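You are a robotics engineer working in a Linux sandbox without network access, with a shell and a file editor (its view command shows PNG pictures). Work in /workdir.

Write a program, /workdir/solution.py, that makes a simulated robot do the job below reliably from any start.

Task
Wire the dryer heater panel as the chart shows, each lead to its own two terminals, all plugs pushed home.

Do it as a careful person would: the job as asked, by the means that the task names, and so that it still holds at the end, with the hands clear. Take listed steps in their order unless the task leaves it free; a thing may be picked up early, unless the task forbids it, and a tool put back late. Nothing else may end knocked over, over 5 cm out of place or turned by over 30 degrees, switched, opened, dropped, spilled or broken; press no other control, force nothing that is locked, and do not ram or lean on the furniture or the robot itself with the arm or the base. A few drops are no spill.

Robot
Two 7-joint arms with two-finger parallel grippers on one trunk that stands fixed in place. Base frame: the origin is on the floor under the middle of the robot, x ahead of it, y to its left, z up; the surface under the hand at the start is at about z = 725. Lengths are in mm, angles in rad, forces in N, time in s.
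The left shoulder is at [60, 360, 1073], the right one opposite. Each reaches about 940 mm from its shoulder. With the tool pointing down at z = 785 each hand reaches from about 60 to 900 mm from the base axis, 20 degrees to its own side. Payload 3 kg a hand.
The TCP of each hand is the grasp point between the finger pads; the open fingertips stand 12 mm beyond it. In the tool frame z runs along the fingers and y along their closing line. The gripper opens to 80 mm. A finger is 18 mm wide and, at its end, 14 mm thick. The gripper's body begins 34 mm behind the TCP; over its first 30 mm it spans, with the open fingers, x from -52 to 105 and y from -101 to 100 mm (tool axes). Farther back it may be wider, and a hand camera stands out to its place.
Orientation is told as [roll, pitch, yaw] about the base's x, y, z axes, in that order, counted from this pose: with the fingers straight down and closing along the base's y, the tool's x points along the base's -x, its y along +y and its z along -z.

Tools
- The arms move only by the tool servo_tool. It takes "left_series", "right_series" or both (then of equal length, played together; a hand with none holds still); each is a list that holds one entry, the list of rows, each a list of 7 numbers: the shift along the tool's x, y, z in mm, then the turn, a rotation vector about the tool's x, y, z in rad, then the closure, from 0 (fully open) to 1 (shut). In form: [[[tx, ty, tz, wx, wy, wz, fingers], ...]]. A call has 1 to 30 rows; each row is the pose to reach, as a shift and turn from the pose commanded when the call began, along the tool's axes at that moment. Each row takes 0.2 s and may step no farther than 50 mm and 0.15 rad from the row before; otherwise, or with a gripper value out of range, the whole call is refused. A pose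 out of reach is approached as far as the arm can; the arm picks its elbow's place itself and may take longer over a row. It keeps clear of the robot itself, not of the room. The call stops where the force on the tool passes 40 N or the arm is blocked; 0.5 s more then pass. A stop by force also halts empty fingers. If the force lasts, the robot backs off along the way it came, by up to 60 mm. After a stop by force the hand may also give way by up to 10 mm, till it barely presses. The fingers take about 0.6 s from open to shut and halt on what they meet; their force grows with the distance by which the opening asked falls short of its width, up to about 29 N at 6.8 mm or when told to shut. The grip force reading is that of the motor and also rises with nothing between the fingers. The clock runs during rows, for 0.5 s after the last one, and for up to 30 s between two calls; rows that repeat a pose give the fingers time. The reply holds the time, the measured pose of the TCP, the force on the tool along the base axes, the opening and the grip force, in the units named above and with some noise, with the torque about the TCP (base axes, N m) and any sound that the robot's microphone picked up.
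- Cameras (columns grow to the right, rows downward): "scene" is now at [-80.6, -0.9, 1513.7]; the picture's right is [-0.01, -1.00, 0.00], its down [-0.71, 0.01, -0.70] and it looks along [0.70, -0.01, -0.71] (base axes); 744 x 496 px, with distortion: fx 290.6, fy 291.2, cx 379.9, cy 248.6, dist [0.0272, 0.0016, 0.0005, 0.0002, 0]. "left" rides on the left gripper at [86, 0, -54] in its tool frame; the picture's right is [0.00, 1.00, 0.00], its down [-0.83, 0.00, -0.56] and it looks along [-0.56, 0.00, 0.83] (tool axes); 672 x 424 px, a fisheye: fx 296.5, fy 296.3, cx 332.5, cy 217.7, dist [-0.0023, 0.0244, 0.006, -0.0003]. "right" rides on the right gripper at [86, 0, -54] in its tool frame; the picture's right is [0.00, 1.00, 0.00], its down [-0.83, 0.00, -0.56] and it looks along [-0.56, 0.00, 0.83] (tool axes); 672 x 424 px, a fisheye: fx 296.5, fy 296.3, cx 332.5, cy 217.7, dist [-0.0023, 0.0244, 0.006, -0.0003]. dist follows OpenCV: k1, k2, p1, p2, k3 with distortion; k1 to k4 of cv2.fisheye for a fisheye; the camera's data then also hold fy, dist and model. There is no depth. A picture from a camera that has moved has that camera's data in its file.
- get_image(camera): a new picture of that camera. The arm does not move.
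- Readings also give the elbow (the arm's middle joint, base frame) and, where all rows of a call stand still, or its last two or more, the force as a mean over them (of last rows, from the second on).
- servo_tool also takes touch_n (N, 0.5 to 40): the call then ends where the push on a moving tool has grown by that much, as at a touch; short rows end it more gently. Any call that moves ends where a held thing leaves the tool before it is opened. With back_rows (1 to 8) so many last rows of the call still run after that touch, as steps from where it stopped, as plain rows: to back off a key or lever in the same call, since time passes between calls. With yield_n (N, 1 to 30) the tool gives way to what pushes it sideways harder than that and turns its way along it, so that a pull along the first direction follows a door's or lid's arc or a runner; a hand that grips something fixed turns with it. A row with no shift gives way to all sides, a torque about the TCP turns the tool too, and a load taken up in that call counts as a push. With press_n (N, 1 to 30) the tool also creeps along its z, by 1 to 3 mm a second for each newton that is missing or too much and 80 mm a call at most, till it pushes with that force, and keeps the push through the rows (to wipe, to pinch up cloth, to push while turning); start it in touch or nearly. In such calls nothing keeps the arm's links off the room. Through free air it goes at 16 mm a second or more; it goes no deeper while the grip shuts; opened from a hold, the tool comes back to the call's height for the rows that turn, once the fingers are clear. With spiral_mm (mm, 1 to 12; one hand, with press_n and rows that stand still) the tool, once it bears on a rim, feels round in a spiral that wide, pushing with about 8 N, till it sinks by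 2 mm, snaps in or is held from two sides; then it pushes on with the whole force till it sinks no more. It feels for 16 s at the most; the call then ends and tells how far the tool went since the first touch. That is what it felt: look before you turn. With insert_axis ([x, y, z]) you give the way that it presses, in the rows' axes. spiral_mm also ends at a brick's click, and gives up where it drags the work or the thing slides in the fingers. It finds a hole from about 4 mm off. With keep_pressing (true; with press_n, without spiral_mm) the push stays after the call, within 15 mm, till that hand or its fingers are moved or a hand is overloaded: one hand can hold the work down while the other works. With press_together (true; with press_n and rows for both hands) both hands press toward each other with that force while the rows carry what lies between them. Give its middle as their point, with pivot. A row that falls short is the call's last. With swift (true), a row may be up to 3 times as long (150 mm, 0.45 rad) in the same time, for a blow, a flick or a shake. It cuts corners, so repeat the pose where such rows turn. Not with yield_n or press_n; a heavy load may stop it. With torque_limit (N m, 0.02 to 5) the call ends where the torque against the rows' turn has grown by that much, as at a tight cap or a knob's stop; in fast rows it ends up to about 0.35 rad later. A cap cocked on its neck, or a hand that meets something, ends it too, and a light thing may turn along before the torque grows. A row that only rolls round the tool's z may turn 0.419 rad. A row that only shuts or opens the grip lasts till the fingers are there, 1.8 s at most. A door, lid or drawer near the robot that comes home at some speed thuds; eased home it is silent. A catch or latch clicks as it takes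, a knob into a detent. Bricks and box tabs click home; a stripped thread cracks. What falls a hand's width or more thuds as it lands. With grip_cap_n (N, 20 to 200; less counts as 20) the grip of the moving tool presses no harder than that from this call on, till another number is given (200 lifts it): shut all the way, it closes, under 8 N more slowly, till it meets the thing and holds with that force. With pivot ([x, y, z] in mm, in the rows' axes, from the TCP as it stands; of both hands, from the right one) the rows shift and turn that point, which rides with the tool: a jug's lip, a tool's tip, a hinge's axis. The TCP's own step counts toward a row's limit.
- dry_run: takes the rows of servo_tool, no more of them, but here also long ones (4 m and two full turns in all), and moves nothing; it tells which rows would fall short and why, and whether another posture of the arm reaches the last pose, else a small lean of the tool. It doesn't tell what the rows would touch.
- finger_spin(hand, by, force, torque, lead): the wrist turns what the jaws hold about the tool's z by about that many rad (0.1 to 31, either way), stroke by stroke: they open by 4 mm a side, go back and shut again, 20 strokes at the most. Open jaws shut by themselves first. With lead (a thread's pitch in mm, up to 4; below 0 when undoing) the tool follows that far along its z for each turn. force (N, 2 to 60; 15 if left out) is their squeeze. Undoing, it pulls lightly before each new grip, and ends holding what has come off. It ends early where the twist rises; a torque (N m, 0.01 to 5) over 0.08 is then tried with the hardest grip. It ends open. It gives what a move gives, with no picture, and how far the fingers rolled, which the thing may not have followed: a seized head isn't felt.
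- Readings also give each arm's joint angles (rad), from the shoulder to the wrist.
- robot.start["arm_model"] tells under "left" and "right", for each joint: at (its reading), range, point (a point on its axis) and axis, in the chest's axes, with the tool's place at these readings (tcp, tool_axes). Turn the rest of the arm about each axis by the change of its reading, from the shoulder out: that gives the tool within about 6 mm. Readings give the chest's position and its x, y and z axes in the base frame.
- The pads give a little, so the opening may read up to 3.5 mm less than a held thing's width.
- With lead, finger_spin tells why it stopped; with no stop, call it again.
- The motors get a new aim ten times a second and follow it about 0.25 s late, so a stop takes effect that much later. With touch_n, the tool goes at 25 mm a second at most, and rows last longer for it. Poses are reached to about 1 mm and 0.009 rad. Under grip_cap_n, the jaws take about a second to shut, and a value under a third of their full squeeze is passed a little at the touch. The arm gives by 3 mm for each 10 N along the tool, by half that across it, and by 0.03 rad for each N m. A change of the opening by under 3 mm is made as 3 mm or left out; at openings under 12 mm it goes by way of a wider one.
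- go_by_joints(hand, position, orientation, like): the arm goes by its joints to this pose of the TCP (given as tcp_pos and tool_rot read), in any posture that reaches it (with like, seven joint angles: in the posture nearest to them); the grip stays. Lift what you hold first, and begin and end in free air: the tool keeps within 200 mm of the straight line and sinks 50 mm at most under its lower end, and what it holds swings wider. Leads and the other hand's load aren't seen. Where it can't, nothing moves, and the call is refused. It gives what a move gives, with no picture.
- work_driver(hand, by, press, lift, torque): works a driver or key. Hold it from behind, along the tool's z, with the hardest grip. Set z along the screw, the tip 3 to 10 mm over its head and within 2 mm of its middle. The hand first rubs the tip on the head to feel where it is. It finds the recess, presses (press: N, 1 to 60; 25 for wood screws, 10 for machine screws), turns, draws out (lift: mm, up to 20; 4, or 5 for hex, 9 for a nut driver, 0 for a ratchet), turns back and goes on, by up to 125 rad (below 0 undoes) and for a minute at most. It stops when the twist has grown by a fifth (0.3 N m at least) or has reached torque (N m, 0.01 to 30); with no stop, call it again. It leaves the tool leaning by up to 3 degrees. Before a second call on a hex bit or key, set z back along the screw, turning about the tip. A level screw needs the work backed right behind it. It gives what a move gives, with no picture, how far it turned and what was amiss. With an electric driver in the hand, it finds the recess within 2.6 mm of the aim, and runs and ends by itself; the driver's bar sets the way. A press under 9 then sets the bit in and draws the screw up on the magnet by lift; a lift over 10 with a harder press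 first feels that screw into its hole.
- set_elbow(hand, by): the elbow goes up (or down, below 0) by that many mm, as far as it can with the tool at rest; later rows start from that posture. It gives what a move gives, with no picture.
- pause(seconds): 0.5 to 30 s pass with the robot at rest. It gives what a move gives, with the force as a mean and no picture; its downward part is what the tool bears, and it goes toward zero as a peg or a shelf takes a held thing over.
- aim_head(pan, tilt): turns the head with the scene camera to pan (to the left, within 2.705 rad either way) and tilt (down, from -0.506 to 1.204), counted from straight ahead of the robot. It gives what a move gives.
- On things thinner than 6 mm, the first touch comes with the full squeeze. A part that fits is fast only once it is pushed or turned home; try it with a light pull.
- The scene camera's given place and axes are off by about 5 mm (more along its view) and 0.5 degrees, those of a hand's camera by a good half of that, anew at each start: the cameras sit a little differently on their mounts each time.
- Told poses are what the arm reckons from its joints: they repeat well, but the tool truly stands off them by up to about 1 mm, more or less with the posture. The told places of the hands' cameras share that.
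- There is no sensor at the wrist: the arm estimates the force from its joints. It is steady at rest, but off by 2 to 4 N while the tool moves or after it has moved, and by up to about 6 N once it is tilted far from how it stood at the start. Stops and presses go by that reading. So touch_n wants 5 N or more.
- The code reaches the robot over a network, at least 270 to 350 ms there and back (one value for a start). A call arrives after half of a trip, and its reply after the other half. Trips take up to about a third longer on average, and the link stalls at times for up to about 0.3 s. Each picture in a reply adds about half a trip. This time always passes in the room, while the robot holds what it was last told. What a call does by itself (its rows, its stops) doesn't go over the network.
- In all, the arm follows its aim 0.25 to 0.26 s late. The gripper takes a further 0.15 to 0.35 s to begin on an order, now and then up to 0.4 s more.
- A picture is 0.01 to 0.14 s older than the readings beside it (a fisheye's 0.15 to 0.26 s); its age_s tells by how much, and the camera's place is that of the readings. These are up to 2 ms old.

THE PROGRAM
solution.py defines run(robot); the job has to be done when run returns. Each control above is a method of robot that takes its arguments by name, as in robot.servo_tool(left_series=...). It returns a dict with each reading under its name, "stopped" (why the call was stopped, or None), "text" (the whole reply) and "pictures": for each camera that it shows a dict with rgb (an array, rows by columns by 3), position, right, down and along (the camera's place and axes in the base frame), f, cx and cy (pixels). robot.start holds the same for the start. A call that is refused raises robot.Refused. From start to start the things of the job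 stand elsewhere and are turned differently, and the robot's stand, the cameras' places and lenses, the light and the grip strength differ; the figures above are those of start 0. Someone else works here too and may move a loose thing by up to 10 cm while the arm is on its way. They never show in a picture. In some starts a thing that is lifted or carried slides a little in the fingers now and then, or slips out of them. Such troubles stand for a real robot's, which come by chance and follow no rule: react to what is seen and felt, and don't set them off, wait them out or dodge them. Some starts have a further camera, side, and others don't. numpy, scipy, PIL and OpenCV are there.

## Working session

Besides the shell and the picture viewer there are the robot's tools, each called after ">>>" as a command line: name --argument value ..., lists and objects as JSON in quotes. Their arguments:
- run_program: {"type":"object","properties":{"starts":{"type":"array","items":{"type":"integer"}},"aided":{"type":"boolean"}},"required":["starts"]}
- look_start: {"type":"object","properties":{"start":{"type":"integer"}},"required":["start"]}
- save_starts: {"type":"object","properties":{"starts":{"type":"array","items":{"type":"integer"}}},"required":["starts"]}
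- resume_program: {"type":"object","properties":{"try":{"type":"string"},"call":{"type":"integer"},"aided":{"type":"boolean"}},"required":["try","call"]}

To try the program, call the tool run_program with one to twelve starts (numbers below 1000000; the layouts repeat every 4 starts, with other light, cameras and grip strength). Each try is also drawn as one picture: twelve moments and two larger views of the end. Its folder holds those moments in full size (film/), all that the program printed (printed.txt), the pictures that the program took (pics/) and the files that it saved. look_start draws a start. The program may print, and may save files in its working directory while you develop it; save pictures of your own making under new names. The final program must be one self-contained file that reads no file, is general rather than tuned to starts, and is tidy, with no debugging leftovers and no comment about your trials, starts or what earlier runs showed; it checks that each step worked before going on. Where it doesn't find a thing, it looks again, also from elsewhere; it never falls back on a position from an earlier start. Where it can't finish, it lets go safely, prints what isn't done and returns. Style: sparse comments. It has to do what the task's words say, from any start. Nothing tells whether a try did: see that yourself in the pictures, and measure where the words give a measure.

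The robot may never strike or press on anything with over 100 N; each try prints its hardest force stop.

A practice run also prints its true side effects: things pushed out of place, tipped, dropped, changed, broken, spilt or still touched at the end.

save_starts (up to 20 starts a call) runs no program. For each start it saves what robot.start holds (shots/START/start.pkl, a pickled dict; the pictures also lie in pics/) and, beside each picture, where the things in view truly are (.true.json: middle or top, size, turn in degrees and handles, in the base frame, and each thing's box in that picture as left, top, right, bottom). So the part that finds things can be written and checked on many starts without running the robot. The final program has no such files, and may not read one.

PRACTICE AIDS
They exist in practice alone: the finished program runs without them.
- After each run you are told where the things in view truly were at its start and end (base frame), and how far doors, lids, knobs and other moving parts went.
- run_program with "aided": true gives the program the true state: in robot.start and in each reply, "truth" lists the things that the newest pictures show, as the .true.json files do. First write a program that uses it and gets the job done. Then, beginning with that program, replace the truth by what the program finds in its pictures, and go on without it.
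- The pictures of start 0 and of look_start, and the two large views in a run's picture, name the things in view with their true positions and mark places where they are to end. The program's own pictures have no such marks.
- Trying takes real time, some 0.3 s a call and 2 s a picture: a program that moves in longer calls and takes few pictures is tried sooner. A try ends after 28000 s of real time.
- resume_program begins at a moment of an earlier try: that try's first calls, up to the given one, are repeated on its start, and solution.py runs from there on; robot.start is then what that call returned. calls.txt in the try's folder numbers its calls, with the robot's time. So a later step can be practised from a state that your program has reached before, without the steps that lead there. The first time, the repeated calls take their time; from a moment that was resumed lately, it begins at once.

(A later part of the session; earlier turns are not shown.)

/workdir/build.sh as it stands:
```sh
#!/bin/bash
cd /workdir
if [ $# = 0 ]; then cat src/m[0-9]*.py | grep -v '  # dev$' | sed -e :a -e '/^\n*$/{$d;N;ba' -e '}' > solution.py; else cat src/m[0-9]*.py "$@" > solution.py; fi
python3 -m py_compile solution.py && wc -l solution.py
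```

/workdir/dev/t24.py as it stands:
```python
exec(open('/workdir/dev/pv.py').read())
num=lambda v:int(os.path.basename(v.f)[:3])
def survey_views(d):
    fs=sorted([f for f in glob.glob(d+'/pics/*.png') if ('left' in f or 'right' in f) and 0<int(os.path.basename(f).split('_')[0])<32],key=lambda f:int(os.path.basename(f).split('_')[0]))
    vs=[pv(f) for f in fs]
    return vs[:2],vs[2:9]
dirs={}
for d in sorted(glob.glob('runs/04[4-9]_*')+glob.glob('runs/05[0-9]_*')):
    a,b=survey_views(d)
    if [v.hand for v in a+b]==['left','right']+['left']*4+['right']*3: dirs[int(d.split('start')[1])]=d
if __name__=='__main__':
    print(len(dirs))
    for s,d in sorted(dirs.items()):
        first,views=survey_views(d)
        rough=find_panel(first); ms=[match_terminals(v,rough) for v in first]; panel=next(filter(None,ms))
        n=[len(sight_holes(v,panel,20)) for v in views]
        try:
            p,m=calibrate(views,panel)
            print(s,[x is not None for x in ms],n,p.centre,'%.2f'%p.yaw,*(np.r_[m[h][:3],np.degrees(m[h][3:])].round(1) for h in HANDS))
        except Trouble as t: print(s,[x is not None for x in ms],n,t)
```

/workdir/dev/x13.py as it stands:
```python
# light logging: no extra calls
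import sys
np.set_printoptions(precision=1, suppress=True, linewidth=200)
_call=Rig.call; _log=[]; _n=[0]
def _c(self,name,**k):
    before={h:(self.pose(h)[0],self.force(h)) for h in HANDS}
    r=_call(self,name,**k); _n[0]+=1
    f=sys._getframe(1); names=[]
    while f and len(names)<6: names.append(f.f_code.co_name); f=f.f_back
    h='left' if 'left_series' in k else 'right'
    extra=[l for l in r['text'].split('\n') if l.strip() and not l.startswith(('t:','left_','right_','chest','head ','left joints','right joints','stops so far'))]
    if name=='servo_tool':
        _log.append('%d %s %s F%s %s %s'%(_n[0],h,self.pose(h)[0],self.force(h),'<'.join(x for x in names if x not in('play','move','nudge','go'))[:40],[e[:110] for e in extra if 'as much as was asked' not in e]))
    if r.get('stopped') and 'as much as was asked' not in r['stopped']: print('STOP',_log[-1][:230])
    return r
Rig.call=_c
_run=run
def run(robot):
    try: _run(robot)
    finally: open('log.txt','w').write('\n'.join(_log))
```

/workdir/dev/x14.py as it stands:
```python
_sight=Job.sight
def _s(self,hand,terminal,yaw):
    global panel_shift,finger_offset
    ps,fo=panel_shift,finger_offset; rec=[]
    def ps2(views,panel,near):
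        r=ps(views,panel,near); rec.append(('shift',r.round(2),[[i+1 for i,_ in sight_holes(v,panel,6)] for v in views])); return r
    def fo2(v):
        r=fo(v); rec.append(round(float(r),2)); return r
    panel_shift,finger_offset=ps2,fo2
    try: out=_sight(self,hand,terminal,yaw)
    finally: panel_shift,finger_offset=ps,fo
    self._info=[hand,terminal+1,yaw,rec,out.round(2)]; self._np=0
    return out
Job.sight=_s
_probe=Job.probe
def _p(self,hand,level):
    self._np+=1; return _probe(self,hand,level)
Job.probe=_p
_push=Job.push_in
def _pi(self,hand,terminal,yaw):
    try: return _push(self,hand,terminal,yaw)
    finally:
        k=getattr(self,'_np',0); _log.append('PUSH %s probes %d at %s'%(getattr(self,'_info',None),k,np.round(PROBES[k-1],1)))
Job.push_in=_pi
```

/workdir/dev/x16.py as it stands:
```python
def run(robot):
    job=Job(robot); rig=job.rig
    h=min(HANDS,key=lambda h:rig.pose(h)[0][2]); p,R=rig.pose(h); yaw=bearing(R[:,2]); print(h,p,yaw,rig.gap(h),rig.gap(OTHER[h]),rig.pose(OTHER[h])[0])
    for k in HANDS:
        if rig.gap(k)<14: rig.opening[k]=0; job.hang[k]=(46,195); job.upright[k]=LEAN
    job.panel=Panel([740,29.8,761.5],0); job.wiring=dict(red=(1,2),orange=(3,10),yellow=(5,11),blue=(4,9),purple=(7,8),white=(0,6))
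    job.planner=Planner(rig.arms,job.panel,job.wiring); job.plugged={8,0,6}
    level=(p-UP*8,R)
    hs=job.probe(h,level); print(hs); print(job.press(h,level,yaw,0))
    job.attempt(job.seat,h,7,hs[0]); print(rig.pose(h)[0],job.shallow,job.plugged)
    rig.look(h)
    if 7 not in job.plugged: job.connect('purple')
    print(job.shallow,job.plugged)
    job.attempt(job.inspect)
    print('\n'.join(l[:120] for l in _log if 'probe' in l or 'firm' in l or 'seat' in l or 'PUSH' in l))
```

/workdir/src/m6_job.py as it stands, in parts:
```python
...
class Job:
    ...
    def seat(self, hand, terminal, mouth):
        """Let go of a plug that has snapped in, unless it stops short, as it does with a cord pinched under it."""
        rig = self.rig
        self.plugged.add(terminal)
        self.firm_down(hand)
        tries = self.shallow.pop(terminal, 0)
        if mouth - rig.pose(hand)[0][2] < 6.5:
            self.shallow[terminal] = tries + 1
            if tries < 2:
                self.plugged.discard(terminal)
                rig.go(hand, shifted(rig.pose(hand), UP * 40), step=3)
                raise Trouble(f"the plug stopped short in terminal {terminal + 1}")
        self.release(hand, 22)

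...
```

```bash
cd /workdir; sed -i 's/    level=(p-UP\*8,R)/    level=(p-UP*8,R); job._np=0/' dev/x16.py; ./build.sh dev/x13.py dev/x14.py dev/x16.py
```

```text
1547 solution.py
```

>>> resume_program --try "runs/059_start509" --call 849

```text
start 509: the program ran to its end; ended at 1810 s after 24 calls; force stops 1, the hardest at 40 N; side effects: heater purple lead b is still touched; picture: runs/066_start509/film.png
truly, at the start (base frame, mm): red lead middle [771.0, -229.0, 729.0]; red plug middle [646.0, -280.0, 730.0], turned -166.0 degrees; red plug middle [895.0, -177.0, 730.0], turned -156.0 degrees; orange lead middle [770.0, 430.0, 728.0]; orange plug middle [636.0, 444.0, 730.0], turned -180.0 degrees; orange plug middle [904.0, 416.0, 730.0], turned 167.0 degrees; yellow lead middle [689.0, 289.0, 728.0]; yellow plug middle [554.0, 296.0, 730.0], turned -177.0 degrees; yellow plug middle [823.0, 283.0, 730.0], turned 170.0 degrees; blue lead middle [754.0, 328.0, 728.0]; blue plug middle [619.0, 333.0, 730.0], turned -175.0 degrees; blue plug middle [888.0, 324.0, 730.0], turned 172.0 degrees; purple lead middle [765.0, -235.0, 728.0]; purple plug middle [632.0, -218.0, 730.0], turned -171.0 degrees; purple plug middle [898.0, -251.0, 730.0], turned 172.0 degrees; white lead middle [678.0, -359.0, 728.0]
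truly, at the end (base frame, mm): red lead middle [705.0, 87.0, 791.0]; red plug middle [690.0, 161.0, 772.0], turned 53.0 degrees; red plug middle [690.0, 49.0, 772.0], turned 153.0 degrees; orange lead middle [756.0, -28.0, 821.0]; orange plug middle [690.0, 11.0, 772.0], turned 25.0 degrees; orange plug middle [790.0, -101.0, 772.0], turned -70.0 degrees; yellow lead middle [741.0, -112.0, 826.0]; yellow plug middle [690.0, -139.0, 772.0], turned 27.0 degrees; yellow plug middle [790.0, -139.0, 772.0], turned -91.0 degrees; blue lead middle [741.0, -59.0, 825.0]; blue plug middle [690.0, -101.0, 772.0], turned -71.0 degrees; blue plug middle [790.0, 11.0, 772.0], turned -101.0 degrees; purple lead middle [747.0, 93.0, 869.0]; purple plug middle [764.0, 145.0, 774.0], turned -169.0 degrees; purple plug middle [733.0, 34.0, 884.0], turned -168.0 degrees; white lead middle [741.0, 145.0, 782.0]
left [791.3 163.8 797.1] -109.83600932657882 11.1 9.9 [723.9  45.4 880.7]
[np.float64(788.8), np.float64(785.9)]
True
[790.3 162.2 781.6] {} {8, 0, 6, 7}
{} {8, 0, 6, 7}
STOP 23 left [726.9 145.8 872.2] F[-2.7  0.8 -1.2] swing<inspect<attempt ['heard: pop, pop', 'stopped in row 11 (right hand): the force on the tool passed its limit at 40 N (the readings are from after th']
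Setback: the left hand was stopped: stopped in row 11 (right hand): the force on the tool passed its limit at 40 N (the readings are from after the stop) (hand on the other arm); the commanded pose is now the measured one
1 left [791.3 163.8 797. ] F[-2.   1.3 -1.6] probe<_p<run []
2 left [791.2 163.6 788.8] F[-2.4  0.   0.2] probe<_p<run<<module> []
3 left [791.1 163.9 785.9] F[-2.3 -0.3  0.5] probe<_p<run<<module> []
14 left [790.2 161.6 780.7] F[ 1.5  2.5 15. ] firm_down<seat<attempt []
15 left [790.5 162.  780.3] F[-6.6  5.2 29.2] firm_down<seat<attempt []
16 left [790.2 162.1 780.6] F[ 6.6 -1.5 11.1] firm_down<seat<attempt []
17 left [790.4 162.1 780.6] F[-1.8  1.7 18.8] firm_down<seat<attempt []
18 left [790.2 162.1 780.7] F[ 6.5 -1.6  8.3] firm_down<seat<attempt []
19 left [790.4 162.1 780.7] F[1.6 0.8 7.4] firm_down<seat<attempt []
20 left [790.3 162.2 781.6] F[-1.2  0.4 -1. ] fingers<release<seat<attempt<run []
```

```bash
cd /workdir; sed -i '/job.attempt(job.inspect)/d; s/job.plugged={8,0,6}/job.plugged={0,6}/; /job.connect/d' dev/x16.py; sed -i "s/if 'probe' in l or .*'PUSH' in l//" dev/x16.py; ./build.sh dev/x13.py dev/x14.py dev/x16.py
```

```text
1545 solution.py
```

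>>> resume_program --try "runs/059_start509" --call 849

```text
start 509: the program ran to its end; ended at 1804 s after 20 calls; force stops 0; side effects: heater purple lead a is still touched; heater purple lead b is still touched; picture: runs/067_start509/film.png
truly, at the start (base frame, mm): red lead middle [771.0, -229.0, 729.0]; red plug middle [646.0, -280.0, 730.0], turned -166.0 degrees; red plug middle [895.0, -177.0, 730.0], turned -156.0 degrees; orange lead middle [770.0, 430.0, 728.0]; orange plug middle [636.0, 444.0, 730.0], turned -180.0 degrees; orange plug middle [904.0, 416.0, 730.0], turned 167.0 degrees; yellow lead middle [689.0, 289.0, 728.0]; yellow plug middle [554.0, 296.0, 730.0], turned -177.0 degrees; yellow plug middle [823.0, 283.0, 730.0], turned 170.0 degrees; blue lead middle [754.0, 328.0, 728.0]; blue plug middle [619.0, 333.0, 730.0], turned -175.0 degrees; blue plug middle [888.0, 324.0, 730.0], turned 172.0 degrees; purple lead middle [765.0, -235.0, 728.0]; purple plug middle [632.0, -218.0, 730.0], turned -171.0 degrees; purple plug middle [898.0, -251.0, 730.0], turned 172.0 degrees; white lead middle [678.0, -359.0, 728.0]
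truly, at the end (base frame, mm): red lead middle [705.0, 87.0, 793.0]; red plug middle [690.0, 161.0, 772.0], turned 53.0 degrees; red plug middle [690.0, 49.0, 772.0], turned 153.0 degrees; orange lead middle [756.0, -28.0, 821.0]; orange plug middle [690.0, 11.0, 772.0], turned 25.0 degrees; orange plug middle [790.0, -101.0, 772.0], turned -70.0 degrees; yellow lead middle [741.0, -112.0, 826.0]; yellow plug middle [690.0, -139.0, 772.0], turned 27.0 degrees; yellow plug middle [790.0, -139.0, 772.0], turned -91.0 degrees; blue lead middle [741.0, -59.0, 825.0]; blue plug middle [690.0, -101.0, 772.0], turned -71.0 degrees; blue plug middle [790.0, 11.0, 772.0], turned -101.0 degrees; purple lead middle [776.0, 98.0, 893.0]; purple plug middle [789.0, 161.0, 813.0], turned 79.0 degrees; purple plug middle [725.0, 47.0, 871.0], turned -170.0 degrees; white lead middle [753.0, 173.0, 795.0]
left [791.3 163.8 797.1] -109.83600932657882 11.1 9.9 [723.9  45.4 880.7]
[np.float64(788.8), np.float64(785.9)]
True
Setback: the plug stopped short in terminal 8
[790.2 162.8 822.1] {7: 1} {0, 6}
{7: 1} {0, 6}
1 left [791.3 163.8 797. ] F[-1.9  1.3 -1.7] probe<_p<run []
2 left [791.3 163.7 788.8] F[-3.   0.7  0.1] probe<_p<run<<module> []
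3 left [791.1 163.9 785.9] F[-3.   0.2  0.7] probe<_p<run<<module> []
4 left [791.2 163.9 785.9] F[-5.7  0.6  6.6] press<run<<module> []
5 left [791.2 163.9 785.4] F[-8.2  1.  11.3] press<run<<module> []
6 left [791.7 163.6 783.4] F[-8.7  0.6 12.7] press<run<<module> []
7 left [791.7 163.7 783.2] F[-7.9  0.7 16.4] press<run<<module> []
8 left [791.7 163.7 783.1] F[-9.7  1.1 19.9] press<run<<module> []
9 left [791.6 163.6 783.1] F[-7.7  2.  19.4] press<run<<module> []
10 left [791.6 163.6 783.1] F[-9.   3.8 21.8] press<run<<module> []
11 left [791.5 163.5 783.1] F[-6.5  5.  19.3] press<run<<module> []
12 left [791.4 163.4 783. ] F[-5.   6.3 20. ] press<run<<module> []
13 left [790.9 162.7 782.5] F[-5.   6.3 19.7] press<run<<module> []
14 left [790.8 162.6 782.3] F[-7.   3.7 20.9] press<run<<module> ['heard: snap']
15 left [790.5 162.7 782.2] F[ 0.3  1.  18.2] firm_down<seat<attempt []
16 left [790.4 162.7 782.4] F[ 3.1 -0.1  9.4] firm_down<seat<attempt []
17 left [790.4 162.7 782.5] F[ 4.1 -1.6  8. ] firm_down<seat<attempt []
18 left [790.5 162.7 782.5] F[2.2 0.5 5.9] firm_down<seat<attempt []
19 left [790.2 162.8 822.1] F[-3.4  0.3 -1.6] seat<attempt<run ['heard: pop']
```

```bash
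cd /workdir; sed -i 's/\[0\]\[2\] < 6.5:/[0][2] < 6.8:/' src/m6_job.py; ./build.sh; awk 'length>120{print FILENAME": "FNR}' solution.py; python3 -m pyflakes solution.py 2>&1 | head; grep -n "dev\b" solution.py | head; python3 - <<'EOF'
import ast,re
s=open('/workdir/solution.py').read(); t=ast.parse(s)
names=[n.name for n in ast.walk(t) if isinstance(n,(ast.FunctionDef,ast.ClassDef))]+[x.id for n in t.body if isinstance(n,ast.Assign) for tt in n.targets for x in ast.walk(tt) if isinstance(x,ast.Name)]
print([n for n in names if len(re.findall(r'\b'+n+r'\b',s))<2])
EOF
md5sum solution.py; cp solution.py dev/final_068.py; rm -rf dev/src_068; cp -r src dev/src_068
```

```text
1485 solution.py
python3.13: No module named pyflakes
[]
81863db8b24815e304883db63d08e6b6  solution.py
```

>>> run_program --starts '[700,701,702,703,704,705,706,707,708,709,710,711]'

```text
start 700: the program ran to its end; ended at 1669 s after 824 calls; force stops 0; side effects: none; picture: runs/068_start700/film.png
truly, at the start (base frame, mm): red lead middle [766.0, -244.0, 728.0]; red plug middle [640.0, -283.0, 730.0], turned -173.0 degrees; red plug middle [882.0, -177.0, 730.0], turned -150.0 degrees; orange lead middle [742.0, 393.0, 728.0]; orange plug middle [609.0, 413.0, 730.0], turned 178.0 degrees; orange plug middle [875.0, 374.0, 730.0], turned 164.0 degrees; yellow lead middle [787.0, 302.0, 728.0]; yellow plug middle [652.0, 296.0, 730.0], turned -171.0 degrees; yellow plug middle [921.0, 309.0, 730.0], turned 176.0 degrees; blue lead middle [694.0, 272.0, 728.0]; blue plug middle [559.0, 267.0, 730.0], turned -170.0 degrees; blue plug middle [828.0, 278.0, 730.0], turned 177.0 degrees; purple lead middle [790.0, -241.0, 729.0]; purple plug middle [658.0, -212.0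, 730.0], turned 160.0 degrees; purple plug middle [923.0, -261.0, 730.0], turned -174.0 degrees; white lead middle [792.0, -363.0, 728.0]
truly, at the end (base frame, mm): red lead middle [701.0, 92.0, 786.0]; red plug middle [690.0, 161.0, 772.0], turned 60.0 degrees; red plug middle [691.0, 49.0, 773.0], turned 151.0 degrees; orange lead middle [758.0, -28.0, 821.0]; orange plug middle [691.0, 11.0, 773.0], turned 21.0 degrees; orange plug middle [790.0, -101.0, 772.0], turned -69.0 degrees; yellow lead middle [748.0, -107.0, 818.0]; yellow plug middle [690.0, -139.0, 772.0], turned 0.0 degrees; yellow plug middle [790.0, -139.0, 772.0], turned -62.0 degrees; blue lead middle [748.0, -61.0, 815.0]; blue plug middle [690.0, -101.0, 772.0], turned -69.0 degrees; blue plug middle [790.0, 11.0, 772.0], turned -91.0 degrees; purple lead middle [791.0, 97.0, 841.0]; purple plug middle [790.0, 49.0, 772.0], turned 74.0 degrees; purple plug middle [790.0, 160.0, 773.0], turned 64.0 degrees; white lead middle [754.0, 173.0, 827.0]
All leads are plugged in as the chart shows.

start 701: the program ran to its end; ended at 1728 s after 817 calls; force stops 1, the hardest at 40 N; side effects: none; picture: runs/068_start701/film.png
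truly, at the start (base frame, mm): red lead middle [771.0, -229.0, 729.0]; red plug middle [646.0, -280.0, 730.0], turned -166.0 degrees; red plug middle [895.0, -177.0, 730.0], turned -156.0 degrees; orange lead middle [770.0, 429.0, 728.0]; orange plug middle [636.0, 444.0, 730.0], turned -180.0 degrees; orange plug middle [904.0, 416.0, 730.0], turned 167.0 degrees; yellow lead middle [689.0, 289.0, 728.0]; yellow plug middle [554.0, 296.0, 730.0], turned -177.0 degrees; yellow plug middle [823.0, 283.0, 730.0], turned 170.0 degrees; blue lead middle [754.0, 327.0, 728.0]; blue plug middle [619.0, 333.0, 730.0], turned -175.0 degrees; blue plug middle [889.0, 323.0, 730.0], turned 172.0 degrees; purple lead middle [765.0, -235.0, 728.0]; purple plug middle [632.0, -218.0, 730.0], turned -171.0 degrees; purple plug middle [898.0, -251.0, 730.0], turned 172.0 degrees; white lead middle [678.0, -359.0, 728.0]
truly, at the end (base frame, mm): red lead middle [700.0, 90.0, 787.0]; red plug middle [690.0, 161.0, 772.0], turned 58.0 degrees; red plug middle [690.0, 49.0, 772.0], turned 151.0 degrees; orange lead middle [751.0, -29.0, 825.0]; orange plug middle [690.0, 11.0, 772.0], turned 28.0 degrees; orange plug middle [790.0, -101.0, 772.0], turned -65.0 degrees; yellow lead middle [745.0, -107.0, 820.0]; yellow plug middle [690.0, -139.0, 772.0], turned 44.0 degrees; yellow plug middle [790.0, -139.0, 772.0], turned -96.0 degrees; blue lead middle [748.0, -58.0, 818.0]; blue plug middle [690.0, -101.0, 772.0], turned -55.0 degrees; blue plug middle [790.0, 11.0, 772.0], turned -99.0 degrees; purple lead middle [789.0, 101.0, 842.0]; purple plug middle [790.0, 49.0, 772.0], turned 81.0 degrees; purple plug middle [790.0, 161.0, 772.0], turned 61.0 degrees; white lead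 middle [746.0, 171.0, 827.0]
All leads are plugged in as the chart shows.

start 702: the program ran to its end; ended at 1695 s after 815 calls; force stops 0; side effects: none; picture: runs/068_start702/film.png
truly, at the start (base frame, mm): red lead middle [756.0, -323.0, 729.0]; red plug middle [631.0, -273.0, 730.0], turned 160.0 degrees; red plug middle [883.0, -367.0, 730.0], turned 164.0 degrees; orange lead middle [797.0, 425.0, 728.0]; orange plug middle [662.0, 429.0, 730.0], turned -175.0 degrees; orange plug middle [932.0, 421.0, 730.0], turned 171.0 degrees; yellow lead middle [703.0, 267.0, 728.0]; yellow plug middle [570.0, 246.0, 730.0], turned -165.0 degrees; yellow plug middle [836.0, 288.0, 730.0], turned -178.0 degrees; blue lead middle [772.0, 308.0, 728.0]; blue plug middle [638.0, 325.0, 730.0], turned -180.0 degrees; blue plug middle [906.0, 292.0, 730.0], turned 167.0 degrees; purple lead middle [679.0, -211.0, 728.0]; purple plug middle [548.0, -180.0, 730.0], turned 173.0 degrees; purple plug middle [811.0, -241.0, 730.0], turned 160.0 degrees; white lead middle [773.0, -304.0, 728.0]
truly, at the end (base frame, mm): red lead middle [700.0, 89.0, 787.0]; red plug middle [690.0, 161.0, 772.0], turned 37.0 degrees; red plug middle [691.0, 49.0, 773.0], turned 152.0 degrees; orange lead middle [755.0, -29.0, 826.0]; orange plug middle [690.0, 11.0, 772.0], turned 1.0 degrees; orange plug middle [790.0, -101.0, 772.0], turned -65.0 degrees; yellow lead middle [750.0, -107.0, 817.0]; yellow plug middle [690.0, -139.0, 772.0], turned 26.0 degrees; yellow plug middle [790.0, -139.0, 772.0], turned -91.0 degrees; blue lead middle [744.0, -44.0, 820.0]; blue plug middle [690.0, -101.0, 772.0], turned -46.0 degrees; blue plug middle [790.0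, 11.0, 772.0], turned -110.0 degrees; purple lead middle [792.0, 100.0, 842.0]; purple plug middle [790.0, 49.0, 772.0], turned 82.0 degrees; purple plug middle [790.0, 161.0, 772.0], turned 63.0 degrees; white lead middle [750.0, 171.0, 825.0]
All leads are plugged in as the chart shows.

start 703: the program ran to its end; ended at 1651 s after 795 calls; force stops 0; side effects: none; picture: runs/068_start703/film.png
truly, at the start (base frame, mm): red lead middle [679.0, -275.0, 728.0]; red plug middle [545.0, -266.0, 730.0], turned -177.0 degrees; red plug middle [814.0, -281.0, 730.0], turned 172.0 degrees; orange lead middle [766.0, 412.0, 728.0]; orange plug middle [635.0, 443.0, 730.0], turned 173.0 degrees; orange plug middle [898.0, 383.0, 730.0], turned 160.0 degrees; yellow lead middle [751.0, 272.0, 728.0]; yellow plug middle [620.0, 303.0, 730.0], turned 173.0 degrees; yellow plug middle [882.0, 241.0, 730.0], turned 159.0 degrees; blue lead middle [695.0, 376.0, 728.0]; blue plug middle [572.0, 431.0, 730.0], turned 164.0 degrees; blue plug middle [819.0, 323.0, 730.0], turned 151.0 degrees; purple lead middle [735.0, -226.0, 728.0]; purple plug middle [601.0, -219.0, 730.0], turned -176.0 degrees; purple plug middle [870.0, -232.0, 730.0], turned 170.0 degrees; white lead middle [707.0, -358.0, 728.0]
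truly, at the end (base frame, mm): red lead middle [700.0, 89.0, 788.0]; red plug middle [690.0, 161.0, 772.0], turned 38.0 degrees; red plug middle [691.0, 49.0, 772.0], turned 153.0 degrees; orange lead middle [755.0, -29.0, 825.0]; orange plug middle [690.0, 11.0, 772.0], turned 23.0 degrees; orange plug middle [790.0, -101.0, 772.0], turned -70.0 degrees; yellow lead middle [746.0, -106.0, 818.0]; yellow plug middle [690.0, -139.0, 772.0], turned 30.0 degrees; yellow plug middle [790.0, -139.0, 772.0], turned -90.0 degrees; blue lead middle [743.0, -42.0, 819.0]; blue plug middle [690.0, -101.0, 772.0], turned -41.0 degrees; blue plug middle [790.0, 11.0, 772.0], turned -101.0 degrees; purple lead middle [793.0, 98.0, 841.0]; purple plug middle [790.0, 49.0, 772.0], turned 74.0 degrees; purple plug middle [790.0, 161.0, 772.0], turned 74.0 degrees; white lead middle [747.0, 171.0, 826.0]
All leads are plugged in as the chart shows.

start 704: the program ran to its end; ended at 1696 s after 863 calls; force stops 0; side effects: none; picture: runs/068_start704/film.png
truly, at the start (base frame, mm): red lead middle [766.0, -244.0, 728.0]; red plug middle [640.0, -283.0, 730.0], turned -173.0 degrees; red plug middle [882.0, -177.0, 730.0], turned -150.0 degrees; orange lead middle [742.0, 393.0, 728.0]; orange plug middle [609.0, 413.0, 730.0], turned 178.0 degrees; orange plug middle [875.0, 374.0, 730.0], turned 164.0 degrees; yellow lead middle [787.0, 302.0, 728.0]; yellow plug middle [652.0, 296.0, 730.0], turned -171.0 degrees; yellow plug middle [921.0, 309.0, 730.0], turned 176.0 degrees; blue lead middle [694.0, 272.0, 728.0]; blue plug middle [559.0, 267.0, 730.0], turned -170.0 degrees; blue plug middle [828.0, 278.0, 730.0], turned 177.0 degrees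; purple lead middle [790.0, -241.0, 729.0]; purple plug middle [658.0, -212.0, 730.0], turned 160.0 degrees; purple plug middle [923.0, -261.0, 730.0], turned -174.0 degrees; white lead middle [792.0, -363.0, 728.0]
truly, at the end (base frame, mm): red lead middle [715.0, 120.0, 807.0]; red plug middle [690.0, 161.0, 772.0], turned 60.0 degrees; red plug middle [690.0, 49.0, 772.0], turned 81.0 degrees; orange lead middle [759.0, -31.0, 824.0]; orange plug middle [691.0, 10.0, 773.0], turned -50.0 degrees; orange plug middle [790.0, -101.0, 772.0], turned -66.0 degrees; yellow lead middle [747.0, -105.0, 818.0]; yellow plug middle [690.0, -139.0, 772.0], turned 26.0 degrees; yellow plug middle [790.0, -139.0, 772.0], turned -98.0 degrees; blue lead middle [749.0, -63.0, 814.0]; blue plug middle [690.0, -101.0, 772.0], turned -69.0 degrees; blue plug middle [790.0, 11.0, 772.0], turned -112.0 degrees; purple lead middle [793.0, 98.0, 841.0]; purple plug middle [790.0, 49.0, 772.0], turned 82.0 degrees; purple plug middle [790.0, 161.0, 772.0], turned 63.0 degrees; white lead middle [754.0, 171.0, 816.0]
All leads are plugged in as the chart shows.

start 705: the program ran to its end; ended at 1742 s after 839 calls; force stops 0; side effects: none; picture: runs/068_start705/film.png
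truly, at the start (base frame, mm): red lead middle [771.0, -229.0, 729.0]; red plug middle [646.0, -280.0, 730.0], turned -166.0 degrees; red plug middle [895.0, -177.0, 730.0], turned -156.0 degrees; orange lead middle [770.0, 430.0, 728.0]; orange plug middle [636.0, 444.0, 730.0], turned -180.0 degrees; orange plug middle [904.0, 416.0, 730.0], turned 167.0 degrees; yellow lead middle [689.0, 289.0, 728.0]; yellow plug middle [554.0, 296.0, 730.0], turned -177.0 degrees; yellow plug middle [823.0, 283.0, 730.0], turned 170.0 degrees; blue lead middle [754.0, 328.0, 728.0]; blue plug middle [619.0, 333.0, 730.0], turned -175.0 degrees; blue plug middle [888.0, 324.0, 730.0], turned 172.0 degrees; purple lead middle [765.0, -235.0, 728.0]; purple plug middle [632.0, -218.0, 730.0], turned -171.0 degrees; purple plug middle [898.0, -251.0, 730.0], turned 172.0 degrees; white lead middle [678.0, -359.0, 728.0]
truly, at the end (base frame, mm): red lead middle [696.0, 89.0, 787.0]; red plug middle [690.0, 161.0, 772.0], turned 28.0 degrees; red plug middle [690.0, 49.0, 772.0], turned 150.0 degrees; orange lead middle [751.0, -28.0, 826.0]; orange plug middle [691.0, 11.0, 773.0], turned 0.0 degrees; orange plug middle [790.0, -101.0, 772.0], turned -66.0 degrees; yellow lead middle [747.0, -106.0, 819.0]; yellow plug middle [690.0, -139.0, 772.0], turned 27.0 degrees; yellow plug middle [790.0, -139.0, 772.0], turned -88.0 degrees; blue lead middle [745.0, -42.0, 821.0]; blue plug middle [690.0, -101.0, 772.0], turned -11.0 degrees; blue plug middle [790.0, 11.0, 772.0], turned -130.0 degrees; purple lead middle [789.0, 98.0, 841.0]; purple plug middle [790.0, 49.0, 772.0], turned 76.0 degrees; purple plug middle [790.0, 160.0, 773.0], turned 61.0 degrees; white lead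 middle [747.0, 170.0, 826.0]
Setback: the plug stopped short in terminal 5
All leads are plugged in as the chart shows.

start 706: the program ran to its end; ended at 1684 s after 808 calls; force stops 1, the hardest at 40 N; side effects: none; picture: runs/068_start706/film.png
truly, at the start (base frame, mm): red lead middle [756.0, -323.0, 729.0]; red plug middle [631.0, -273.0, 730.0], turned 160.0 degrees; red plug middle [883.0, -367.0, 730.0], turned 164.0 degrees; orange lead middle [797.0, 425.0, 728.0]; orange plug middle [662.0, 429.0, 730.0], turned -175.0 degrees; orange plug middle [932.0, 421.0, 730.0], turned 171.0 degrees; yellow lead middle [703.0, 267.0, 728.0]; yellow plug middle [570.0, 246.0, 730.0], turned -165.0 degrees; yellow plug middle [836.0, 288.0, 730.0], turned -178.0 degrees; blue lead middle [772.0, 308.0, 728.0]; blue plug middle [638.0, 325.0, 730.0], turned -180.0 degrees; blue plug middle [906.0, 292.0, 730.0], turned 167.0 degrees; purple lead middle [679.0, -211.0, 728.0]; purple plug middle [548.0, -180.0, 730.0], turned 173.0 degrees; purple plug middle [811.0, -241.0, 730.0], turned 160.0 degrees; white lead middle [773.0, -304.0, 728.0]
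truly, at the end (base frame, mm): red lead middle [700.0, 89.0, 790.0]; red plug middle [691.0, 161.0, 773.0], turned 39.0 degrees; red plug middle [690.0, 49.0, 772.0], turned 152.0 degrees; orange lead middle [758.0, -27.0, 820.0]; orange plug middle [690.0, 11.0, 772.0], turned 20.0 degrees; orange plug middle [790.0, -101.0, 772.0], turned -75.0 degrees; yellow lead middle [745.0, -105.0, 819.0]; yellow plug middle [690.0, -139.0, 772.0], turned 25.0 degrees; yellow plug middle [790.0, -139.0, 773.0], turned -84.0 degrees; blue lead middle [748.0, -61.0, 816.0]; blue plug middle [690.0, -101.0, 772.0], turned -67.0 degrees; blue plug middle [790.0, 11.0, 772.0], turned -87.0 degrees; purple lead middle [793.0, 97.0, 842.0]; purple plug middle [790.0, 49.0, 772.0], turned 81.0 degrees; purple plug middle [790.0, 160.0, 773.0], turned 62.0 degrees; white lead middle [752.0, 172.0, 826.0]
All leads are plugged in as the chart shows.

start 707: the program ran to its end; ended at 1664 s after 801 calls; force stops 0; side effects: none; picture: runs/068_start707/film.png
truly, at the start (base frame, mm): red lead middle [679.0, -275.0, 728.0]; red plug middle [545.0, -266.0, 730.0], turned -177.0 degrees; red plug middle [814.0, -281.0, 730.0], turned 172.0 degrees; orange lead middle [766.0, 412.0, 728.0]; orange plug middle [635.0, 443.0, 730.0], turned 173.0 degrees; orange plug middle [898.0, 383.0, 730.0], turned 160.0 degrees; yellow lead middle [751.0, 272.0, 728.0]; yellow plug middle [620.0, 303.0, 730.0], turned 173.0 degrees; yellow plug middle [882.0, 241.0, 730.0], turned 159.0 degrees; blue lead middle [695.0, 376.0, 728.0]; blue plug middle [572.0, 431.0, 730.0], turned 164.0 degrees; blue plug middle [819.0, 323.0, 730.0], turned 151.0 degrees;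 purple lead middle [735.0, -226.0, 728.0]; purple plug middle [601.0, -219.0, 730.0], turned -176.0 degrees; purple plug middle [870.0, -232.0, 730.0], turned 170.0 degrees; white lead middle [707.0, -358.0, 728.0]
truly, at the end (base frame, mm): red lead middle [718.0, 117.0, 813.0]; red plug middle [690.0, 161.0, 772.0], turned 32.0 degrees; red plug middle [690.0, 49.0, 772.0], turned 95.0 degrees; orange lead middle [751.0, -31.0, 828.0]; orange plug middle [690.0, 11.0, 772.0], turned -14.0 degrees; orange plug middle [790.0, -101.0, 772.0], turned -71.0 degrees; yellow lead middle [747.0, -107.0, 819.0]; yellow plug middle [690.0, -139.0, 772.0], turned 34.0 degrees; yellow plug middle [790.0, -139.0, 772.0], turned -94.0 degrees; blue lead middle [744.0, -43.0, 822.0]; blue plug middle [690.0, -101.0, 772.0], turned -44.0 degrees; blue plug middle [790.0, 11.0, 772.0], turned -103.0 degrees; purple lead middle [793.0, 97.0, 840.0]; purple plug middle [790.0, 49.0, 772.0], turned 73.0 degrees; purple plug middle [790.0, 161.0, 772.0], turned 73.0 degrees; white lead middle [754.0, 172.0, 822.0]
All leads are plugged in as the chart shows.

start 708: the program ran to its end; ended at 1609 s after 806 calls; force stops 0; side effects: none; picture: runs/068_start708/film.png
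truly, at the start (base frame, mm): red lead middle [766.0, -244.0, 728.0]; red plug middle [640.0, -283.0, 730.0], turned -173.0 degrees; red plug middle [882.0, -177.0, 730.0], turned -150.0 degrees; orange lead middle [742.0, 393.0, 728.0]; orange plug middle [609.0, 413.0, 730.0], turned 178.0 degrees; orange plug middle [875.0, 374.0, 730.0], turned 164.0 degrees; yellow lead middle [787.0, 302.0, 728.0]; yellow plug middle [652.0, 296.0, 730.0], turned -171.0 degrees; yellow plug middle [921.0, 309.0, 730.0], turned 176.0 degrees; blue lead middle [694.0, 272.0, 728.0]; blue plug middle [559.0, 267.0, 730.0], turned -170.0 degrees; blue plug middle [828.0, 278.0, 730.0], turned 177.0 degrees; purple lead middle [790.0, -241.0, 729.0]; purple plug middle [658.0, -212.0, 730.0], turned 160.0 degrees; purple plug middle [923.0, -261.0, 730.0], turned -174.0 degrees; white lead middle [792.0, -363.0, 728.0]
truly, at the end (base frame, mm): red lead middle [702.0, 90.0, 794.0]; red plug middle [690.0, 161.0, 772.0], turned 57.0 degrees; red plug middle [690.0, 49.0, 772.0], turned 166.0 degrees; orange lead middle [750.0, -27.0, 822.0]; orange plug middle [689.0, 10.0, 772.0], turned 29.0 degrees; orange plug middle [790.0, -101.0, 773.0], turned -70.0 degrees; yellow lead middle [747.0, -107.0, 818.0]; yellow plug middle [690.0, -139.0, 772.0], turned 14.0 degrees; yellow plug middle [790.0, -139.0, 772.0], turned -90.0 degrees; blue lead middle [748.0, -60.0, 815.0]; blue plug middle [690.0, -101.0, 772.0], turned -60.0 degrees; blue plug middle [790.0, 11.0, 772.0], turned -100.0 degrees; purple lead middle [795.0, 98.0, 842.0]; purple plug middle [790.0, 49.0, 772.0], turned 71.0 degrees; purple plug middle [790.0, 160.0, 772.0], turned 72.0 degrees; white lead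 middle [749.0, 172.0, 827.0]
All leads are plugged in as the chart shows.

start 709: the program ran to its end; ended at 1660 s after 805 calls; force stops 0; side effects: none; picture: runs/068_start709/film.png
truly, at the start (base frame, mm): red lead middle [771.0, -229.0, 729.0]; red plug middle [646.0, -280.0, 730.0], turned -166.0 degrees; red plug middle [895.0, -177.0, 730.0], turned -156.0 degrees; orange lead middle [770.0, 429.0, 728.0]; orange plug middle [636.0, 444.0, 730.0], turned -180.0 degrees; orange plug middle [904.0, 416.0, 730.0], turned 167.0 degrees; yellow lead middle [689.0, 289.0, 728.0]; yellow plug middle [554.0, 296.0, 730.0], turned -177.0 degrees; yellow plug middle [823.0, 283.0, 730.0], turned 170.0 degrees; blue lead middle [754.0, 327.0, 728.0]; blue plug middle [619.0, 333.0, 730.0], turned -175.0 degrees; blue plug middle [889.0, 323.0, 730.0], turned 172.0 degrees; purple lead middle [765.0, -235.0, 728.0]; purple plug middle [632.0, -218.0, 730.0], turned -171.0 degrees; purple plug middle [898.0, -251.0, 730.0], turned 172.0 degrees; white lead middle [678.0, -359.0, 728.0]
truly, at the end (base frame, mm): red lead middle [702.0, 88.0, 788.0]; red plug middle [690.0, 161.0, 772.0], turned 43.0 degrees; red plug middle [691.0, 49.0, 773.0], turned 152.0 degrees; orange lead middle [753.0, -29.0, 823.0]; orange plug middle [690.0, 11.0, 772.0], turned 2.0 degrees; orange plug middle [790.0, -102.0, 772.0], turned -65.0 degrees; yellow lead middle [745.0, -107.0, 818.0]; yellow plug middle [690.0, -139.0, 772.0], turned 18.0 degrees; yellow plug middle [790.0, -139.0, 772.0], turned -80.0 degrees; blue lead middle [748.0, -59.0, 815.0]; blue plug middle [690.0, -101.0, 772.0], turned -56.0 degrees; blue plug middle [790.0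, 11.0, 773.0], turned -101.0 degrees; purple lead middle [789.0, 98.0, 840.0]; purple plug middle [790.0, 49.0, 772.0], turned 76.0 degrees; purple plug middle [790.0, 161.0, 772.0], turned 61.0 degrees; white lead middle [748.0, 173.0, 828.0]
All leads are plugged in as the chart shows.

start 710: the program ran to its end; ended at 1638 s after 811 calls; force stops 0; side effects: none; picture: runs/068_start710/film.png
truly, at the start (base frame, mm): red lead middle [756.0, -323.0, 729.0]; red plug middle [631.0, -273.0, 730.0], turned 160.0 degrees; red plug middle [883.0, -367.0, 730.0], turned 164.0 degrees; orange lead middle [797.0, 425.0, 728.0]; orange plug middle [662.0, 429.0, 730.0], turned -175.0 degrees; orange plug middle [932.0, 421.0, 730.0], turned 171.0 degrees; yellow lead middle [703.0, 267.0, 728.0]; yellow plug middle [570.0, 246.0, 730.0], turned -165.0 degrees; yellow plug middle [836.0, 288.0, 730.0], turned -178.0 degrees; blue lead middle [772.0, 308.0, 728.0]; blue plug middle [638.0, 325.0, 730.0], turned -180.0 degrees; blue plug middle [906.0, 292.0, 730.0], turned 167.0 degrees; purple lead middle [679.0, -211.0, 728.0]; purple plug middle [548.0, -180.0, 730.0], turned 173.0 degrees; purple plug middle [811.0, -241.0, 730.0], turned 160.0 degrees; white lead middle [773.0, -304.0, 728.0]
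truly, at the end (base frame, mm): red lead middle [702.0, 89.0, 789.0]; red plug middle [690.0, 161.0, 772.0], turned 45.0 degrees; red plug middle [691.0, 49.0, 772.0], turned 150.0 degrees; orange lead middle [756.0, -29.0, 824.0]; orange plug middle [690.0, 11.0, 772.0], turned 24.0 degrees; orange plug middle [790.0, -101.0, 772.0], turned -74.0 degrees; yellow lead middle [748.0, -107.0, 818.0]; yellow plug middle [690.0, -139.0, 772.0], turned 34.0 degrees; yellow plug middle [790.0, -139.0, 772.0], turned -87.0 degrees; blue lead middle [745.0, -50.0, 819.0]; blue plug middle [690.0, -101.0, 772.0], turned -69.0 degrees; blue plug middle [790.0, 11.0, 772.0], turned -101.0 degrees; purple lead middle [788.0, 99.0, 841.0]; purple plug middle [790.0, 49.0, 772.0], turned 78.0 degrees; purple plug middle [790.0, 161.0, 772.0], turned 62.0 degrees; white lead middle [750.0, 175.0, 829.0]
All leads are plugged in as the chart shows.

start 711: the program ran to its end; ended at 1761 s after 845 calls; force stops 0; side effects: none; picture: runs/068_start711/film.png
truly, at the start (base frame, mm): red lead middle [679.0, -275.0, 728.0]; red plug middle [545.0, -266.0, 730.0], turned -177.0 degrees; red plug middle [814.0, -281.0, 730.0], turned 172.0 degrees; orange lead middle [766.0, 412.0, 728.0]; orange plug middle [635.0, 443.0, 730.0], turned 173.0 degrees; orange plug middle [898.0, 383.0, 730.0], turned 160.0 degrees; yellow lead middle [751.0, 272.0, 728.0]; yellow plug middle [620.0, 303.0, 730.0], turned 173.0 degrees; yellow plug middle [882.0, 241.0, 730.0], turned 159.0 degrees; blue lead middle [695.0, 376.0, 728.0]; blue plug middle [572.0, 431.0, 730.0], turned 164.0 degrees; blue plug middle [819.0, 323.0, 730.0], turned 151.0 degrees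; purple lead middle [735.0, -226.0, 728.0]; purple plug middle [601.0, -219.0, 730.0], turned -176.0 degrees; purple plug middle [870.0, -232.0, 730.0], turned 170.0 degrees; white lead middle [707.0, -358.0, 728.0]
truly, at the end (base frame, mm): red lead middle [701.0, 90.0, 787.0]; red plug middle [690.0, 161.0, 772.0], turned 60.0 degrees; red plug middle [691.0, 49.0, 773.0], turned 151.0 degrees; orange lead middle [752.0, -28.0, 825.0]; orange plug middle [691.0, 11.0, 772.0], turned 0.0 degrees; orange plug middle [790.0, -101.0, 772.0], turned -68.0 degrees; yellow lead middle [746.0, -109.0, 822.0]; yellow plug middle [690.0, -139.0, 772.0], turned 0.0 degrees; yellow plug middle [790.0, -139.0, 772.0], turned -81.0 degrees; blue lead middle [749.0, -59.0, 819.0]; blue plug middle [690.0, -101.0, 772.0], turned -52.0 degrees; blue plug middle [790.0, 11.0, 772.0], turned -105.0 degrees; purple lead middle [793.0, 99.0, 841.0]; purple plug middle [790.0, 49.0, 772.0], turned 75.0 degrees; purple plug middle [790.0, 161.0, 772.0], turned 73.0 degrees; white lead middle [752.0, 173.0, 827.0]
Setback: the plug stopped short in terminal 2
All leads are plugged in as the chart shows.
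```

```bash
cd /workdir; cat dev/t31.py; python3 dev/t31.py 'runs/068_*'
```

```text
__name__='x'
exec(open('/workdir/dev/t24.py').read())
import sys
tiles=[]
for d in sorted(glob.glob(sys.argv[1])):
    v=pics(d)[-2]
    c=v.project([740,190,775]).astype(int); im=cv2.copyMakeBorder(bgr(v),100,100,100,100,0)[c[1]+100-75:c[1]+100+75,c[0]+100-65:c[0]+100+65]
    im=cv2.resize(im,None,fx=2,fy=2,interpolation=cv2.INTER_CUBIC); cv2.putText(im,d[-3:],(3,18),0,0.6,(0,255,255),2); tiles.append(im)
while len(tiles)%6: tiles.append(np.zeros_like(tiles[0]))
cv2.imwrite('dev/a.png',np.vstack([np.hstack(tiles[i:i+6]) for i in range(0,len(tiles),6)]))
```

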